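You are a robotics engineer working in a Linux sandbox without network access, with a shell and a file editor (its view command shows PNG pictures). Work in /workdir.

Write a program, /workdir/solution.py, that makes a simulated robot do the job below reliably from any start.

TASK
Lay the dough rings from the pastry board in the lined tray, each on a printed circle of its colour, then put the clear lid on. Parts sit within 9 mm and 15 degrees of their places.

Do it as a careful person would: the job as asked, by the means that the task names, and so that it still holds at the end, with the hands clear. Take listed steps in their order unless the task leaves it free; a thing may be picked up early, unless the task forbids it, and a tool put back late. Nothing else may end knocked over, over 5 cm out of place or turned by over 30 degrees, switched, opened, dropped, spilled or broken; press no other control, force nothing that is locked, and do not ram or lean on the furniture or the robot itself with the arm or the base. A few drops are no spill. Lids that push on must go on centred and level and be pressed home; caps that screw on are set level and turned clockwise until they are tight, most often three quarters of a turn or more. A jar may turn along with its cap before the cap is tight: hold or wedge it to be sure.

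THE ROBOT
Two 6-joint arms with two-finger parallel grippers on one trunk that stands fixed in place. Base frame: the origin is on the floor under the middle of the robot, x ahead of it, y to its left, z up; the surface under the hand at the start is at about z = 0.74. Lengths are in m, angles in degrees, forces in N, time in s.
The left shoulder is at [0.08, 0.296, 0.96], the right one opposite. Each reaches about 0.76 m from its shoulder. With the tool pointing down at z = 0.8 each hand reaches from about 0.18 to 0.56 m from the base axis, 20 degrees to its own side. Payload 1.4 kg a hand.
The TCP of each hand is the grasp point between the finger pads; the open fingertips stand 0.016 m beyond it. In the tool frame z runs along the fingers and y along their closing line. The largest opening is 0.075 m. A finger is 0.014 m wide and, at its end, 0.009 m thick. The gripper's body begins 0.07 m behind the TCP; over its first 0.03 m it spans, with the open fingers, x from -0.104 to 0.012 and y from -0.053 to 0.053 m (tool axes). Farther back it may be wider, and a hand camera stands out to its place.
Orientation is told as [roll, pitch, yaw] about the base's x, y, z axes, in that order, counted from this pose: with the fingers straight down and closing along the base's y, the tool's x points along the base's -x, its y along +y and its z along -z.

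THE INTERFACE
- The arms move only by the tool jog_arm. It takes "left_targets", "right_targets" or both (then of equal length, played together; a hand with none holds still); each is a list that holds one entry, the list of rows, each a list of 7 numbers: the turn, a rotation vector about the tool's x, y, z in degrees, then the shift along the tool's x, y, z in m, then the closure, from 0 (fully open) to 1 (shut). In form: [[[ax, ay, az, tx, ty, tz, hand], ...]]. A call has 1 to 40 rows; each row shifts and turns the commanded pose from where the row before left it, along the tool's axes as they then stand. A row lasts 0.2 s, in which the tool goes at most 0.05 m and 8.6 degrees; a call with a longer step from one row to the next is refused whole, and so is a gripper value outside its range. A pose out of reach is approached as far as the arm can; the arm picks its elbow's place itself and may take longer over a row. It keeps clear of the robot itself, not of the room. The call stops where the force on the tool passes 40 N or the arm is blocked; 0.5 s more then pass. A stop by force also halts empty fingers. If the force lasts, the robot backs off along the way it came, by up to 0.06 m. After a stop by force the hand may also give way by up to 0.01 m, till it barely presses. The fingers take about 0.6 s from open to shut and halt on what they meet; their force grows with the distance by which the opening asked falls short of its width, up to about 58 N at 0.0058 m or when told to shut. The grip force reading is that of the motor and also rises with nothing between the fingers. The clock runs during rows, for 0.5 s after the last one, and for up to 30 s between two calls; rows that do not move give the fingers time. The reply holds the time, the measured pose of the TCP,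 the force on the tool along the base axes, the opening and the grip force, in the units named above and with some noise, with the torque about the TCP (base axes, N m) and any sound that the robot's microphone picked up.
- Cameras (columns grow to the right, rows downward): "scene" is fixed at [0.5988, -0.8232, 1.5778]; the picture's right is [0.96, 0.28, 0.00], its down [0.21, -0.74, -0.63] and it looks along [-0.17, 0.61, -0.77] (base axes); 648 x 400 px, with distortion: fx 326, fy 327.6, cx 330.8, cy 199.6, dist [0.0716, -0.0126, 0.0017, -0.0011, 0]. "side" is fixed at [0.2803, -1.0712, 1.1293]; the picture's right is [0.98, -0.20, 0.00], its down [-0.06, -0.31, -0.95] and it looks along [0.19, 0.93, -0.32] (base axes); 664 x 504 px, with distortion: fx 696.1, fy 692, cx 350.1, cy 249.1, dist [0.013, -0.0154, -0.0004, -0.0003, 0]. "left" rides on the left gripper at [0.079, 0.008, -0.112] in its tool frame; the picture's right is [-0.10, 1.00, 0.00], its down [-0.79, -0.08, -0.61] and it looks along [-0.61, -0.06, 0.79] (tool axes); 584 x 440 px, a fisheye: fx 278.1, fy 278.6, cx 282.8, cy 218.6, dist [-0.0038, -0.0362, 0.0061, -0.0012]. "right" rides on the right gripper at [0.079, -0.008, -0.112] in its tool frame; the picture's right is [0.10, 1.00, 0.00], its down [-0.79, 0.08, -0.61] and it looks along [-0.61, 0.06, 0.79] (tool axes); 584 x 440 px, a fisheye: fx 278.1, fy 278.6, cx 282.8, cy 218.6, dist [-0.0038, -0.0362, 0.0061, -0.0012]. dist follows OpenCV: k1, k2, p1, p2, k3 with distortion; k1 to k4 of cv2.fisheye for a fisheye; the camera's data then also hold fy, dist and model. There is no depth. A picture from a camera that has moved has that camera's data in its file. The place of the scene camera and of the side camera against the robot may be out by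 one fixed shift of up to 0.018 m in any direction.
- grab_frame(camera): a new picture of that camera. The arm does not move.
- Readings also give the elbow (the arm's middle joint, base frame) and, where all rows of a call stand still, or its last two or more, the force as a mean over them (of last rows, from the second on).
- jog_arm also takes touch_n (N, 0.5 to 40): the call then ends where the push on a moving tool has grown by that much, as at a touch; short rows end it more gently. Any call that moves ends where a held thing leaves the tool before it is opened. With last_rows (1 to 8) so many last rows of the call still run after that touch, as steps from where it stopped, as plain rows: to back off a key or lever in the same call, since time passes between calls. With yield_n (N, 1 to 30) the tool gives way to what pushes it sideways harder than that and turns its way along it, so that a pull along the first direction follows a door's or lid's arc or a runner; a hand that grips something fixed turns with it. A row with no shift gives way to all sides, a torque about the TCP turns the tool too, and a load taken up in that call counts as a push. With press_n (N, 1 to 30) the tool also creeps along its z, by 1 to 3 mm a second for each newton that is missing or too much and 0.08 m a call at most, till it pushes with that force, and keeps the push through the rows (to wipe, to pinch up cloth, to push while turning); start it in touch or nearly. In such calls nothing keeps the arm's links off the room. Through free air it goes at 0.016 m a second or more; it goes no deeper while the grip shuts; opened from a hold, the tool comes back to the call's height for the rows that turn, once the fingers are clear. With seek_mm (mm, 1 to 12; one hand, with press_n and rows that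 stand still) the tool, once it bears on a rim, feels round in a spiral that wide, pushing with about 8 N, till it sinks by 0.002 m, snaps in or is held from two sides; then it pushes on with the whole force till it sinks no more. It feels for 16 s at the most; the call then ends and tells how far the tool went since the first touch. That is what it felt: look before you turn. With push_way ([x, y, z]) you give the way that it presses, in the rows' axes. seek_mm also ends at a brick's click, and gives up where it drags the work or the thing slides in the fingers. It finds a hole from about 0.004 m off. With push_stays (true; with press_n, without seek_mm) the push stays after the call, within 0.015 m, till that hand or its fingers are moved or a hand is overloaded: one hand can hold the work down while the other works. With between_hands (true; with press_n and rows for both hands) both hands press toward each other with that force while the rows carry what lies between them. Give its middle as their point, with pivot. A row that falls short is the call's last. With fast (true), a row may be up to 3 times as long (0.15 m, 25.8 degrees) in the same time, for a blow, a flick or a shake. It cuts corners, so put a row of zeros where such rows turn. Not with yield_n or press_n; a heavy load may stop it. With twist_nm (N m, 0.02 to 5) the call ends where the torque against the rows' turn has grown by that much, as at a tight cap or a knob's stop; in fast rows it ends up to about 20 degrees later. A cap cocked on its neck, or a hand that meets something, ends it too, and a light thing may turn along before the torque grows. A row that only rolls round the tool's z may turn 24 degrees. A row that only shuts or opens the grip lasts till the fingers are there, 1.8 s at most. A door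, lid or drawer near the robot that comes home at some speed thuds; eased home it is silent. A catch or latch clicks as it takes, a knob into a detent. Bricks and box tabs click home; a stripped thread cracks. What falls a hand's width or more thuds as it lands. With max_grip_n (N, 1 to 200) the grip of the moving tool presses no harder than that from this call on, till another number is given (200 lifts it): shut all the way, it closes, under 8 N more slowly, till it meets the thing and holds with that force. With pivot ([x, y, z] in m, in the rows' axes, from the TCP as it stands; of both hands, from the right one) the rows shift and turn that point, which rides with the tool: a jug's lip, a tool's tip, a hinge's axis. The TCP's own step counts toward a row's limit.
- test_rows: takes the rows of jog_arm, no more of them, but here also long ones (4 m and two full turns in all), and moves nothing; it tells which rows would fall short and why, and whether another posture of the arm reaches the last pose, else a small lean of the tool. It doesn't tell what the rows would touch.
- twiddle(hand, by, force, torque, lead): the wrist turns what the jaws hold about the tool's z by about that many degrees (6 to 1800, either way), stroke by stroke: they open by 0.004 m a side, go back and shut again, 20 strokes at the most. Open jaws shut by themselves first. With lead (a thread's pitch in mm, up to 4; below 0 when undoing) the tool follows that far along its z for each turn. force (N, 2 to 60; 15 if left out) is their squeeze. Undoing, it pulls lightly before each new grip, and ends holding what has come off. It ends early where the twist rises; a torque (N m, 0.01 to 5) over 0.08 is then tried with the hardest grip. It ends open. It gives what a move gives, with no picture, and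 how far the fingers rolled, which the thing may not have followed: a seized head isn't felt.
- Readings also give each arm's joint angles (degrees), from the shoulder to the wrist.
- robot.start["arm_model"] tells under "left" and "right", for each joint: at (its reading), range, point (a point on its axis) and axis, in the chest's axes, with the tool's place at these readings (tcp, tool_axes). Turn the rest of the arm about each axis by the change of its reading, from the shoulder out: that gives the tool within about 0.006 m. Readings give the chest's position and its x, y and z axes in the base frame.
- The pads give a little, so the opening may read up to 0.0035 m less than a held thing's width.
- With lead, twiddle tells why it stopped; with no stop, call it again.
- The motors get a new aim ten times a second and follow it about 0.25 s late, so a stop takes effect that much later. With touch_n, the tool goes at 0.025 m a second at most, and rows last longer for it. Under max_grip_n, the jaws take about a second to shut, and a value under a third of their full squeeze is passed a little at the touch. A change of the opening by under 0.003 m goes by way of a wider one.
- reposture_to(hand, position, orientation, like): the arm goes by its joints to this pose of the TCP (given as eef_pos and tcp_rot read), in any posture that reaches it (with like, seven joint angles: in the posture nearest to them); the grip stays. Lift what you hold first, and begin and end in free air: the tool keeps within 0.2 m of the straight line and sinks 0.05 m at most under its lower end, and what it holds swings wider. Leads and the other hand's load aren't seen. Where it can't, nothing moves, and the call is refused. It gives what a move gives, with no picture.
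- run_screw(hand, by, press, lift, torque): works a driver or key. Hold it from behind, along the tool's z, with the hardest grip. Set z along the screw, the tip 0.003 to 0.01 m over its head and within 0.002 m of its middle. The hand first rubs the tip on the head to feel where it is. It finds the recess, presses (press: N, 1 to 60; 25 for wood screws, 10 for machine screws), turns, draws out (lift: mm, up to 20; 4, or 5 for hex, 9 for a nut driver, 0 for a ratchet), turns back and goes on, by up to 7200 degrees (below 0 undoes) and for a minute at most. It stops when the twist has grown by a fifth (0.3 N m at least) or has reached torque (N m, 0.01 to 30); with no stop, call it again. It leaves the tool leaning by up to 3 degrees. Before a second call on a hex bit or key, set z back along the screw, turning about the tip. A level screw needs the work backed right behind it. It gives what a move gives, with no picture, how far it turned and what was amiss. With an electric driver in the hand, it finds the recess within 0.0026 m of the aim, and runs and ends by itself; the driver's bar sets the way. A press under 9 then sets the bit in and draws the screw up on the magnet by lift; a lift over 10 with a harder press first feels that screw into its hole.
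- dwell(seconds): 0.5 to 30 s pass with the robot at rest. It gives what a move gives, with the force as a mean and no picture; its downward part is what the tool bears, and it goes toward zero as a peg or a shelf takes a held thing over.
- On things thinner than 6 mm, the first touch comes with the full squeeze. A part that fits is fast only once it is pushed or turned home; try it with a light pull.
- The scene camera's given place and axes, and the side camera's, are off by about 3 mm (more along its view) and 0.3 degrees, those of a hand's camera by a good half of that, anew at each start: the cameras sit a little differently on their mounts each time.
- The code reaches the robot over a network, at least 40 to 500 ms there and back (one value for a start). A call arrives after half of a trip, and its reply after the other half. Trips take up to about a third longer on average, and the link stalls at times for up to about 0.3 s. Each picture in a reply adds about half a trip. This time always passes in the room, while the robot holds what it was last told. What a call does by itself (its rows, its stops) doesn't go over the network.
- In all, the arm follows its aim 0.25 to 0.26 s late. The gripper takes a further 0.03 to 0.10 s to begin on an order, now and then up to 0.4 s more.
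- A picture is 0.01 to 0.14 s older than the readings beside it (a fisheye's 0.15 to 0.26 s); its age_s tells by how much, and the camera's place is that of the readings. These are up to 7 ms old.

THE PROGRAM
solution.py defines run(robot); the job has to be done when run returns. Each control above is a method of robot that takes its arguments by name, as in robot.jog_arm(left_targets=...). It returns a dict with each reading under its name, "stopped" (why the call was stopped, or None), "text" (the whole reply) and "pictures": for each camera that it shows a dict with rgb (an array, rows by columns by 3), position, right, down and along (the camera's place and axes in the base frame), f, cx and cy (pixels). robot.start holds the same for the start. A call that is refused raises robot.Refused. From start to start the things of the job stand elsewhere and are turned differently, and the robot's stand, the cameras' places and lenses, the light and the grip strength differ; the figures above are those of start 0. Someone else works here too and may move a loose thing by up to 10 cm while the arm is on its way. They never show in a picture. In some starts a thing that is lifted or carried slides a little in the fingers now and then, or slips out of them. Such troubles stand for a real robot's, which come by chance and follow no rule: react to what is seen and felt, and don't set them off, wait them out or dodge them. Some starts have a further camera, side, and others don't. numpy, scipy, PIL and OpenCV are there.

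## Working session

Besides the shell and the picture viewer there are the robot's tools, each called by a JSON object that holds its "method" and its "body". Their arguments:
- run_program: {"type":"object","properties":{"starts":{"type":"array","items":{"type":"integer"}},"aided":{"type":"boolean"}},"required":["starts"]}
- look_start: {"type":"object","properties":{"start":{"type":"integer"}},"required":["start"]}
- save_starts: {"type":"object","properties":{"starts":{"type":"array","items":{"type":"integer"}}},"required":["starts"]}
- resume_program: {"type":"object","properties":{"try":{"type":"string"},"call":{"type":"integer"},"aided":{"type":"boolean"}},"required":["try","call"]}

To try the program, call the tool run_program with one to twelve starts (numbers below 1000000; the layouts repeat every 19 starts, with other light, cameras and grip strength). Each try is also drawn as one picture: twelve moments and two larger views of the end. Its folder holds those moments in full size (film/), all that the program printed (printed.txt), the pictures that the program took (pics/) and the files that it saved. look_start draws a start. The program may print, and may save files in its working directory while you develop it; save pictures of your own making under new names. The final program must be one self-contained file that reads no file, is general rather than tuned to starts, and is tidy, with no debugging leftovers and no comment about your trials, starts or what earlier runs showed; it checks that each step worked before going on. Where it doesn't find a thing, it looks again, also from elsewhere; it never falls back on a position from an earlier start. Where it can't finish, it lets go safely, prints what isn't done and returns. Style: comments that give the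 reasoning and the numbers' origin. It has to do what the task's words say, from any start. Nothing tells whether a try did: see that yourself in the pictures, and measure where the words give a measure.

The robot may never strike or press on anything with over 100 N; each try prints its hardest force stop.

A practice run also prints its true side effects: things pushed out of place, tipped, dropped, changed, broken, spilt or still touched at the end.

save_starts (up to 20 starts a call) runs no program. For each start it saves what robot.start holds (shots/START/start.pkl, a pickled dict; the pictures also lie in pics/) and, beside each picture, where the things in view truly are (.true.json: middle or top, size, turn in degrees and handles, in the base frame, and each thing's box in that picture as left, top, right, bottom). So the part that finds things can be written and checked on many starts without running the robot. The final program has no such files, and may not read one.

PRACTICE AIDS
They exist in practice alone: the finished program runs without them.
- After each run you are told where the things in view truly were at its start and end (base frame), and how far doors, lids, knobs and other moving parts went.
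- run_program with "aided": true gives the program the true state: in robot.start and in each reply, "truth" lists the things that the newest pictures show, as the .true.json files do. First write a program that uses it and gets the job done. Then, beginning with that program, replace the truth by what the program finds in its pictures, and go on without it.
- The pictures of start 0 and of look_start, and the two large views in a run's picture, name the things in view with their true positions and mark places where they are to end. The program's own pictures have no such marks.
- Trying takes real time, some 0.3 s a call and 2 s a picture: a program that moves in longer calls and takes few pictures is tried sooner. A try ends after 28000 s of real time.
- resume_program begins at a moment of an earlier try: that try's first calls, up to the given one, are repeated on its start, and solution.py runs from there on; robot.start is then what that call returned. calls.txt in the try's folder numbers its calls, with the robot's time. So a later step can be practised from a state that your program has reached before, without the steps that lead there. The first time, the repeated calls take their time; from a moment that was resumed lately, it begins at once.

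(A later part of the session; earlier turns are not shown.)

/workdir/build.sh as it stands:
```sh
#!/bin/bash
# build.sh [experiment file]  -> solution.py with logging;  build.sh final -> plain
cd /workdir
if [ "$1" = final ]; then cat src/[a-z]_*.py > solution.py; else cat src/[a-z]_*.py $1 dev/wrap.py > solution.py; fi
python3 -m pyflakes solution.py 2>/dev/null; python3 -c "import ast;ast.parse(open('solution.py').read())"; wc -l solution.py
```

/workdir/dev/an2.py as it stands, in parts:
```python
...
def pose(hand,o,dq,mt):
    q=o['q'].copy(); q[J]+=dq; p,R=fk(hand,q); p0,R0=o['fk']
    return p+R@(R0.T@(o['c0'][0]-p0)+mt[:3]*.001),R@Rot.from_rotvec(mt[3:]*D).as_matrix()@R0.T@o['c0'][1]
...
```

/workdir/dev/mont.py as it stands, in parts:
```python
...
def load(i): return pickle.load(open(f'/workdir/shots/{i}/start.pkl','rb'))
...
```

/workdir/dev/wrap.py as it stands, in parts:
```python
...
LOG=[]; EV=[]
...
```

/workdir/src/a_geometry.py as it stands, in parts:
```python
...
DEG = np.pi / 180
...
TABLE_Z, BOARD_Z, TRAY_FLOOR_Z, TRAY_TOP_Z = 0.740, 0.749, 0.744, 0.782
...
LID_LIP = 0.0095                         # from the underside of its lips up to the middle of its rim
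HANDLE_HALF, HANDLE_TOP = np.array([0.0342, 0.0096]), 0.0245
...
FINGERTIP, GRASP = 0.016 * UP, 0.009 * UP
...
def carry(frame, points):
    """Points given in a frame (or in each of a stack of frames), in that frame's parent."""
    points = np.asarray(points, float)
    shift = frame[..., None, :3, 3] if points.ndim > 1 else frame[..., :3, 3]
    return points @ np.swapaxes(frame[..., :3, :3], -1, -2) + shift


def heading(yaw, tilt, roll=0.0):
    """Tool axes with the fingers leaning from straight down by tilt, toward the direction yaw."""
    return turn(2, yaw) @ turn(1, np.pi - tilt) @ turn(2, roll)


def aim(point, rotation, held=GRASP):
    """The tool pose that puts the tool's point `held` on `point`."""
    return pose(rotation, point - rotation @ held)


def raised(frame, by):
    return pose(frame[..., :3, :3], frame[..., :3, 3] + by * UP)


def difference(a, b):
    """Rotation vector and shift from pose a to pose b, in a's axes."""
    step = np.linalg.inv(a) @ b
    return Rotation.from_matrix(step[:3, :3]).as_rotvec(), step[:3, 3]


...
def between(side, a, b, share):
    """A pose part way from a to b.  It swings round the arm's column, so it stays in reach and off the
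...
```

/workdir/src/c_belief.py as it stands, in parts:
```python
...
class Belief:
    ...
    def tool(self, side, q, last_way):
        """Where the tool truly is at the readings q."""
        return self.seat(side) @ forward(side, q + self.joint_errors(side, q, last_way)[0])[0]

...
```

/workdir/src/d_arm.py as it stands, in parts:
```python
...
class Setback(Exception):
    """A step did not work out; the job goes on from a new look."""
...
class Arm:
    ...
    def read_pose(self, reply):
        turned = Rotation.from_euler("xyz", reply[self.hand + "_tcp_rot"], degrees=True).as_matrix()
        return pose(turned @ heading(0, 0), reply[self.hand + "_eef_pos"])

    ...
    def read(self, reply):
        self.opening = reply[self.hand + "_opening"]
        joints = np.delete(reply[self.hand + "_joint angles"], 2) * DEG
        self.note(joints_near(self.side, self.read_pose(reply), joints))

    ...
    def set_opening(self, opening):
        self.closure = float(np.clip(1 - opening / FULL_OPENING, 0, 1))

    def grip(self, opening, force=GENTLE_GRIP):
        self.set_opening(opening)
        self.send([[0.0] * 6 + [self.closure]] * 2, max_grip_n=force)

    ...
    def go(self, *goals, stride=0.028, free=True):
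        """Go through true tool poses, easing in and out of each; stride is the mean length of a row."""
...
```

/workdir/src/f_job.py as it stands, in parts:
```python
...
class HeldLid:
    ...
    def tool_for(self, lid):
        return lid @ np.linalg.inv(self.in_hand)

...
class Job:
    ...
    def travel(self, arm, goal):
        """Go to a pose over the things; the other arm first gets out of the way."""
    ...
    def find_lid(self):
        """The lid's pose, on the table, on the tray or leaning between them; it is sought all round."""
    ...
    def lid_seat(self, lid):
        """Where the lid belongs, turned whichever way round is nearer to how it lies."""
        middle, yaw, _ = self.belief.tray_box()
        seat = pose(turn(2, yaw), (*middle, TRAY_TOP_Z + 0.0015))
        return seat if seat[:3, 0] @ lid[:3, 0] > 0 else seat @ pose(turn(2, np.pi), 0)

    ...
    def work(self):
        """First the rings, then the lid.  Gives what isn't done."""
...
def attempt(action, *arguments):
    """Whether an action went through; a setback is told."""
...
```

```bash
cd /workdir/runs && show(){ grep -n SETBACK $1/events.txt | sed -n "$2p" | cut -d: -f1 | while read n; do echo "== $1"; sed -n "$((n-$3)),$((n+$4))p" $1/events.txt | cut -c1-190; done; }; show 018_start112 2 22 14; show 018_start131 3 7 14; show 018_start150 1 5 8; show 018_start109 1 4 8;  show 018_start109 2 18 8
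```

```text
== 018_start112
387   901   see r (7, 7) 15 T [-0.2  0.  -0.2]
387   901   laid off [-2.7 -3.6 -0.4]
387   901 plan 1 2.3s -3.7
387   901 PICK right plain [ 265. -126.  755.] cost 12.3 yaw/tilt 40 0 open 57
389   907   see r (11, 12) 15 T [-0.5 -1.1 -0.1]
391   910   see r (11, 11) 15 T [-0.3  0.1 -0.4]
392   913   trim [-1.3  0.5  1.2] -> [-1.3  0.5  1.2] 0
394   917   grip 0.0501 10.5 at [ 263.2 -123.8  757. ]
394   917   held [-1.  -0.  10.9] -0
394   917 LAY [ 268. -120.  752.] 0.009 cost 3.5 yaw/tilt 47 0 open 57
396   920   inhand (array([ 2. , -0.6,  6.2]), np.float64(0.48)) -> [ 1.4 -0.1 16.7]
396   920   see r (10, 12) 14 T [-0.2 -0.2 -0.2] ~0[ 6.5 -1.9 -3.6]
398   924   inhand None -> [-0.8 -0.2 11. ]
398   924   see r (10, 11) 14 T [-0.1 -0.  -0.2]
400   928   trim [-1.4 -0.5  0.6] -> [-0.8  0.2  0.8] 1
401   929   grip 0.0572 0.0 at [ 267.3 -120.6  763.7]
403   932   see r (11, 12) 15 T [-0.4 -0.5 -0.2]
403   932   laid off [0.9 4.4 0.2]
403   932 plan 1 2.5s -17.3
403   932 PICK right plain [ 509. -106.  752.] cost 12.8 yaw/tilt 29 37 open 57
405   939   see r (3, 3) 15 T [-0.6  0.4 -0.3] ~0[-8.  -1.6  5.7]
407   942   see r (4, 4) 15 T [ 0.3 -0.   0.6]
407   942 SETBACK a ring is not where it was
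411   949   see r (6, 7) 15 T [-0.1 -0.9 -0.2] ~2[-3.9  2.3 -1.5]
411   949 plan 0 0.0s None
413   953   see r (11, 11) 15 T [1.1 0.9 0.6]
415   957   see r (11, 11) 15 T [ 0.3 -1.   0.2]
415   957 plan 0 0.0s None
415   957 OFFS [0 1 0] [-2 -1  0] [0 0 4] [ 1 -2  0] [ 1 -1  4] [-1  1 -3] [-1  1 -1] [-1 -1 -1] [-3  0  2] [-2  0 -1] [-1  0 -2] [-1  0 -2] [ 0 -2  4] [0 3 1] [-2  1  0]
417   962   fitlid [ 491.9 -485.6  749.1] [-0.4 -0.  -2.3] change [ 0.4  0.8 -0.4] [-0.4 -0.   0.7]
417   962   fitlid [ 491.9 -485.7  749.4] [-0.3 -0.1 -2.3] change [-0.1 -0.1  0.3] [ 0.2 -0.   0. ]
417   962   see r (15, 15) 15 T [ 0.   0.2 -0.1]
417   962 LIDSITS False [  79.6 -316.5  -34.3] [-0.2 -0.  -6.5]
419   967   fitlid [ 490.5 -485.1  748.7] [-0.1  0.1 -2.3] change [-1.2  0.3 -0.6] [ 0.2  0.1 -0. ]
419   967   see r (5, 5) 15 T [ 0.4 -0.4 -0.1]
421   971   fitlid [ 489.9 -485.3  749.1] [-0.1  0.2 -2.3] change [-1.3  0.1  0.6] [-0.1  0.2  0.1]
421   971   see r (1, 2) 15 T [ 0.3 -0.1  0.6]
== 018_start131
179   332   see l (12, 12) 15 T [ 0.2  1.3 -0.4] ~0[ 0.3 -4.8  0.7]
179   332   laid off [ 2.4 -7.5  0.7]
179   332 plan 7 2.4s -17.9
179   332 PICK right pandan [427. 234. 755.] cost 4.9 yaw/tilt 68 43 open 73
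182   348   see r (2, 2) 15 T [ 1.6 -0.6  0.6]
184   351   see r (3, 3) 15 T [-1.   0.4  0.4]
189   358   trim [-7.5  4.6 -1.4] -> [-6.5  5.3 -1. ] 4
190   359 SETBACK the fingers don't get down beside a ring
195   374   see l (16, 17) 15 T [ 0.5  0.2 -0.4] ~1[-2.7  2.4 -0. ]
195   374 plan 7 3.0s -16.6
195   374 PICK left cocoa [467. 318. 755.] cost 3.1 yaw/tilt 2 24 open 73
197   380   see l (3, 3) 15 T [-0.2 -0.3 -0.2]
199   383   see l (3, 3) 15 T [ 0.1 -0.3 -0.4]
200   385   trim [1.3 0.2 1.4] -> [1.3 0.2 1.4] 0
202   389   grip 0.0482 10.5 at [469.6 314.8 755.7]
202   389   held [2.9 0.  8.4] 24
202   389 LAY [ 328. -190.  752.] 0.003 cost 2.9 yaw/tilt -37 24 open 63
204   395   inhand (array([-2.5,  0.2, 14. ]), np.float64(0.31)) -> [2.9 0.  8.4]
204   395   see l (9, 9) 14 T [ 0.2 -0.7 -0.2]
206   397   inhand (array([-0.5,  1.8, 13.5]), np.float64(0.38)) -> [2.9 0.  8.4]
206   397   see l (5, 5) 14 T [ 0.3 -0.3  0.3]
211   405   trim [-0.7  2.   5.5] -> [ 3.1 -1.3  5.4] 4
== 018_start150
217   461   see l (9, 10) 15 T [-0.2  1.  -0.6] ~0[ 6.6  2.5 -3.4]
217   461   laid off [ 0.1 -4.7  0.4]
217   461 plan 4 11.4s -10.3
217   461 DRAW left [675.7  40.4 747.4] to [603.8  70.7 757.4] 0.02 [-22.9 136.  -90. ] [-22.9 140.  -90. ] [18.1 72.1 53.5 13.  87.  84.4]
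219   479   see l (1, 1) 15 T [0.6 0.9 0.6]
220   481 SETBACK the left arm stopped: left hand out of reach, approached as far as the arm can
222   484 plan 4 2.3s -8.0
222   484 PICK left pandan [191. 117. 753.] cost 5.7 yaw/tilt 0 -6 open 67
226   495   see l (8, 8) 15 T [ 0.4  0.1 -0.3]
228   497   see l (1, 1) 15 T [-0.2  0.1  0. ]
229   500   trim [ 0.7 -1.4  1.3] -> [ 0.7 -1.4  1.3] 0
231   504   grip 0.0502 11.0 at [191.8 114.5 752.6]
231   504   held [0.4 0.  8.1] -5
231   504 LAY [370.  45. 757.] 0.003 cost 0.5 yaw/tilt -39 -6 open 73
== 018_start109
294   600 plan 2 5.8s -10.1
294   600 PICK right plain [232. 129. 755.] cost 9.9 yaw/tilt 104 40 open 73
296   611   see r (1, 1) 15 T [0.3 0.2 0.2]
298   613   see r (0, 0) 15 T [0. 0. 0.]
299   615 SETBACK the right arm stopped: right hand out of reach, approached as far as the arm can
301   618 plan 2 5.1s -6.8
301   618 PICK right plain [232. 129. 755.] cost 10.2 yaw/tilt 2 -12 open 73
305   631   see r (13, 13) 15 T [ 0.3  0.6 -0.1]
307   634   see r (3, 3) 15 T [ 0.4 -0.1 -0.3]
309   638   trim [2.9 0.4 0.7] -> [1.1 0.2 0.3] 1
311   642   grip 0.0504 7.3 at [232.4 129.8 750.7]
311   642   held [1.3 0.  5.2] -12
311   642 LAY [ 333. -128.  752.] 0.009 cost 5.1 yaw/tilt -40 -12 open 57
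== 018_start109
351   724 PICK right pandan [370. 115. 757.] cost 4.2 yaw/tilt 59 24 open 73
354   738   see r (1, 1) 15 T [0.1 0.3 0.3]
356   741   see r (1, 1) 15 T [-0.   0.1  0.1]
359   746   trim [1.9 1.  1.5] -> [-0.2 -0.7  1.1] 2
361   750   grip 0.0485 12.1 at [371.2 114.1 756.2]
361   750   held [0.1 0.  9.3] 24
361   750 LAY [ 338. -255.  752.] 0.006 cost 3.9 yaw/tilt 45 24 open 57
363   756   inhand (array([3.2, 0.4, 6.9]), np.float64(0.75)) -> [ 0.9  0.6 10.5]
363   756   see r (3, 5) 14 T [-0.   0.4  0.1] ~0[-2.1  7.2 -2.6]
365   758   inhand (array([ 3.3, -0.1,  6.1]), np.float64(0.69)) -> [ 0.8  0.2 10.3]
365   758   see r (1, 1) 14 T [-0.2 -0.1 -0.4]
366   760   trim [-0.5 -0.4  1. ] -> [-0.5 -0.4  1. ] 0
367   762   grip 0.0562 0.1 at [ 339.1 -255.5  759.8]
369   764   see r (8, 8) 15 T [-0.1  0.1 -0.2]
369   764   laid off [-3.9 -4.9 -0.4]
369   764 plan 1 3.7s 3.6
369   764 PICK right plain [ 330. -119.  752.] cost 20.6 yaw/tilt 52 37 open 57
371   770   see r (8, 8) 15 T [0.1 0.3 0.1] ~0[ -2.1 -11.    7.3]
371   770 SETBACK a ring is not where it was
375   777   see r (9, 9) 15 T [0.1 0.5 0.4] ~0[ 1.9  3.  -2.5]
375   777 plan 0 0.0s None
377   780   see r (11, 11) 15 T [-0.3  0.2 -0.1]
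379   784   see r (9, 9) 15 T [-0.2 -0.4 -0.1]
379   784 plan 0 0.0s None
379   784 OFFS [-1  0  0] [2 1 0] [1 1 3] [0 1 0] [ 0 -1  4] [1 1 0] [-2  0 -1] [ 1 -2  3] [ 1  0 -1] [ 0  0 -3] [ 0 -3  4] [ 0 -1 -1] [-1  0 -2] [-4  0  4] [-1 -1 -2]
381   788   fitlid [ 443.1 -468.7  748.2] [-0.1  0.1  1. ] change [ 1.1  0.1 -1.3] [-0.1  0.1  1. ]
381   788   fitlid [ 443.1 -468.9  748.3] [0.1 0.2 1. ] change [-0.  -0.2  0. ] [ 0.2  0.1 -0.1]
```

```bash
cd /workdir/runs && for r in 018_*; do echo $r picks $(grep -c PICK $r/events.txt) draws $(grep -c DRAW $r/events.txt) surveys $(grep -c SURVEY $r/events.txt) maxcost $(grep -E "PICK|LAY" $r/events.txt | sed -E 's/.*cost ([0-9.]+).*/\1/' | sort -n | tail -3 | tr '\n' ' '); done; grep -h -E "OFFS|TRUE" 018_start95/events.txt 018_start131/events.txt | cut -c1-330; grep -E "PICK|LAY|laid|SETB|DRAW|drawn" 018_start96/events.txt | cut -c1-110 | tail -48
```

```text
018_start100 picks 19 draws 1 surveys 1 maxcost 5.7 6.1 6.3
018_start103 picks 20 draws 1 surveys 1 maxcost 5.1 5.2 5.3
018_start104 picks 19 draws 2 surveys 1 maxcost 5.1 5.3 7.6
018_start105 picks 18 draws 0 surveys 1 maxcost 7.0 7.2 8.9
018_start109 picks 22 draws 1 surveys 1 maxcost 9.9 10.2 20.6
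018_start110 picks 20 draws 1 surveys 1 maxcost 5.5 6.9 8.2
018_start112 picks 23 draws 1 surveys 1 maxcost 8.1 12.3 12.8
018_start131 picks 22 draws 1 surveys 1 maxcost 6.5 8.3 11.4
018_start150 picks 19 draws 2 surveys 1 maxcost 5.4 5.6 5.7
018_start95 picks 18 draws 0 surveys 1 maxcost 4.6 4.9 8.2
018_start96 picks 19 draws 1 surveys 1 maxcost 5.3 6.1 7.7
018_start98 picks 20 draws 2 surveys 1 maxcost 5.3 5.3 8.5
326   702 OFFS [ 1  1 -1] [-1  0  0] [-2 -1  0] [-1  1 -2] [0 1 3] [0 1 5] [1 0 0] [1 0 3] [5 1 3] [-1  1  0] [0 1 0] [ 0 -1  0] [-1 -1 -2] [-1 -2  4] [ 0 -1 -2]
351   756 TRUE 0:[0 0 0] 1:[-1  0  0] 2:[1 1 0] 3:[-2  2  0] 4:[-1 -1  0] 5:[1 1 0] 6:[0 1 0] 7:[ 1 -1  0] 8:[0 0 0] 9:[1 0 0] 10:[ 0 -1  0] 11:[6 2 0] 12:[1 0 0] 13:[2 1 0] 14:[1 2 0]
400   782 OFFS [2 0 0] [0 0 0] [1 0 1] [0 0 4] [0 0 3] [0 0 0] [ 0 -2  0] [-1 -3  4] [ 3 -5  0] [-2 -1 -1] [ 1 -2  3] [ 1 -1  0] [2 0 4] [ 0 -2 -2] [ 0 -2 -1]
429   834 TRUE 0:[ 3 -1  0] 1:[ 2 -2  0] 2:[-4 -1  0] 3:[1 0 0] 4:[0 0 0] 5:[1 0 0] 6:[ 2 -5  0] 7:[ 1 -3  0] 8:[1 1 0] 9:[2 0 0] 10:[4 1 0] 11:[ 1 -1  0] 12:[ 1 -3  0] 13:[-1  0  0] 14:[1 1 0]
 90   205   laid off [-1.3 -9.5  0.7]
 90   205 PICK right pandan [285.   8. 756.] cost 2.4 yaw/tilt 66 24 open 73
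 98   228 LAY [ 480. -257.  752.] 0.006 cost 2.1 yaw/tilt 48 24 open 59
106   244   laid off [-3.8 -3.9 -0.3]
106   244 PICK left plain [486. 354. 748.] cost 2.7 yaw/tilt 1 34 open 73
114   268 LAY [ 480. -128.  752.] 0.003 cost 2.4 yaw/tilt -52 34 open 58
123   287   laid off [-5.1 -4.3 -0.1]
123   287 PICK right plain [ 539. -132.  755.] cost 7.7 yaw/tilt 37 12 open 57
131   312 LAY [ 541. -127.  752.] 0.006 cost 5.0 yaw/tilt 44 12 open 57
145   335   laid off [-5.   0.3  0.7]
145   335 PICK right cocoa [286. 151. 757.] cost 2.3 yaw/tilt 57 12 open 73
152   354 LAY [ 427. -189.  752.] 0.003 cost 0.0 yaw/tilt 17 12 open 69
160   370   laid off [-5.  -2.3 -0.3]
160   370 PICK right pandan [489. 138. 756.] cost 3.9 yaw/tilt 46 34 open 73
169   393 LAY [ 429. -253.  752.] 0.003 cost 3.5 yaw/tilt 49 34 open 57
178   411   laid off [-3.8 -5.2 -0.5]
178   411 PICK left plain [286.  79. 759.] cost 3.1 yaw/tilt -50 24 open 73
186   436 LAY [ 427. -124.  752.] 0.006 cost 2.7 yaw/tilt -43 24 open 57
195   453   laid off [-6.4 -4.4  0.1]
195   453 PICK left cocoa [359. 225. 757.] cost 2.3 yaw/tilt -14 30 open 73
202   472 LAY [ 371. -187.  752.] 0.003 cost 1.7 yaw/tilt -39 30 open 62
203   477 SETBACK the left arm stopped: stopped in row 20 (left hand): the held thing left the tool; the comma
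208   491 PICK right cocoa [ 359. -158.  752.] cost 0.0 yaw/tilt 25 12 open 65
215   508 LAY [ 370. -189.  752.] 0.003 cost 0.1 yaw/tilt 20 12 open 65
224   524   laid off [-4.8 -2.7 -0.3]
224   524 PICK left plain [256. 318. 750.] cost 4.4 yaw/tilt 77 24 open 73
236   553 LAY [ 369. -125.  752.] 0.006 cost 2.6 yaw/tilt -48 24 open 57
244   572   laid off [-0.9 -4.4  0.1]
244   572 PICK left pandan [385. 336. 747.] cost 0.0 yaw/tilt 6 12 open 73
251   593 LAY [335.  10. 757.] 0.003 cost 0.0 yaw/tilt -47 12 open 73
259   609   laid off [-1.3  0.  -0. ]
259   609 PICK right pandan [334.  10. 757.] cost 2.5 yaw/tilt 49 18 open 73
267   634 LAY [ 370. -251.  752.] 0.006 cost 2.4 yaw/tilt 45 18 open 58
275   650   laid off [ 0.2 -4.5 -0.4]
275   650 PICK left cocoa [486. 236. 756.] cost 3.7 yaw/tilt -9 24 open 73
283   674 LAY [ 312. -188.  752.] 0.006 cost 3.5 yaw/tilt -33 24 open 61
291   691   laid off [-3.6  3.  -0.2]
291   691 PICK left pandan [631.  84. 747.] cost 1.8 yaw/tilt -21 34 open 73
298   712 LAY [335.  10. 757.] 0.003 cost 0.8 yaw/tilt -47 34 open 73
307   729   laid off [-1.1  0.2 -0.3]
307   729 PICK right pandan [334.  10. 757.] cost 3.9 yaw/tilt 49 18 open 73
317   758 LAY [ 312. -252.  752.] 0.006 cost 3.8 yaw/tilt 41 18 open 57
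325   774   laid off [ 3.1  2.2 -0.1]
325   774 DRAW left [741.2 140.3 749.1] to [636.1 164.9 759.1] 0.02 [-13.2 128.  -90. ] [-13.2 140.  -90. ] [ 
335   807   drawn [642.3 162.  749.2]
335   807 PICK left plain [642. 162. 749.] cost 6.1 yaw/tilt -13 34 open 73
342   828 LAY [ 313. -126.  752.] 0.006 cost 5.3 yaw/tilt -41 34 open 57
350   844   laid off [ 4.8 -4.7  0.8]
```

```bash
cd /workdir && cat > dev/e6.py <<'EOF'

# lid only, with an injected drop; then a firm press to hear whether the lid has a catch
def run(robot):
    rng=np.random.default_rng(int(robot.start['left_eef_pos'][0]*1e4)+int(robot.start['right_eef_pos'][2]*1e4))
    share=rng.choice([0.0,0.2,0.35,0.5,0.65,0.8,0.9]); print('drop at',share)
    job=Job(robot); job.step_with_rings=lambda:False; job.empty_cells=lambda:[]
    seat=job.seat_lid; state={'done':False}
    def seat2():
        if state['done']: return seat()
        state['done']=True; held=job.held; arm=held.arm; lid=arm.tool@held.in_hand
        up=held.tool_for(pose(lid[:3,:3],(*lid[:2,3],TRAY_TOP_Z+LID_LIP+.045))); arm.go(up,stride=.012)
        arm.go(between(arm.side,up,held.tool_for(raised(job.lid_seat(lid),LID_LIP+.045)),share),stride=.015)
        arm.grip(.05); arm.grip(0); arm.command,arm.command_known=arm.read_pose(robot.last),False
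        raise Setback('injected drop')
    job.seat_lid=seat2
    attempt(job.survey); print(job.work(),'tries',job.lid_tries)
    lid=job.find_lid(); print('before press',[v*k for v,k in zip(difference(job.lid_seat(lid),lid),(1/DEG,1000))])
    arm=job.arms[0]; arm.set_opening(0.0); T=aim(carry(lid,(0,0,HANDLE_TOP+.003)),heading(0,10*DEG),FINGERTIP)
    job.travel(arm,raised(T,.05)); arm.go(T,stride=.01); z0=carry(arm.tool,FINGERTIP)[2]
    for n in (8,25):
        r=robot.jog_arm(right_targets=[[[0.]*6+[1.]]*15],press_n=n); arm.read(r); print(n,'tip z %.4f'%carry(arm.tool,FINGERTIP)[2],r['right_force'],{k:v for k,v in r.items() if 'sound' in k or 'heard' in k})
    print(r['text'][-300:])
    arm.command,arm.command_known=arm.read_pose(r),False; arm.go(raised(arm.tool,.08))
    lid=job.find_lid(); print('after press',[v*k for v,k in zip(difference(job.lid_seat(lid),lid),(1/DEG,1000))])
    print('sounds',[(i,k,v) for i,(n,_,r) in enumerate(LOG) for k,v in r.items() if 'sound' in k or 'heard' in k]); ROB.truth=None
EOF
./build.sh dev/e6.py; python3 - <<'EOF'
import pickle,numpy as np,glob
for s in range(19):
    st=pickle.load(open(f'/workdir/shots/{s}/start.pkl','rb'))
    rng=np.random.default_rng(int(st['left_eef_pos'][0]*1e4)+int(st['right_eef_pos'][2]*1e4)); print(s,rng.choice([0.0,0.2,0.35,0.5,0.65,0.8,0.9]),end='; ')
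EOF
```

```text
1886 solution.py
0 0.5; 1 0.0; 2 0.0; 3 0.9; 4 0.5; 5 0.5; 6 0.65; 7 0.8; 8 0.2; 9 0.2; 10 0.2; 11 0.9; 12 0.5; 13 0.8; 14 0.8; 15 0.0; 16 0.2; 17 0.0; 18 0.2; 
```

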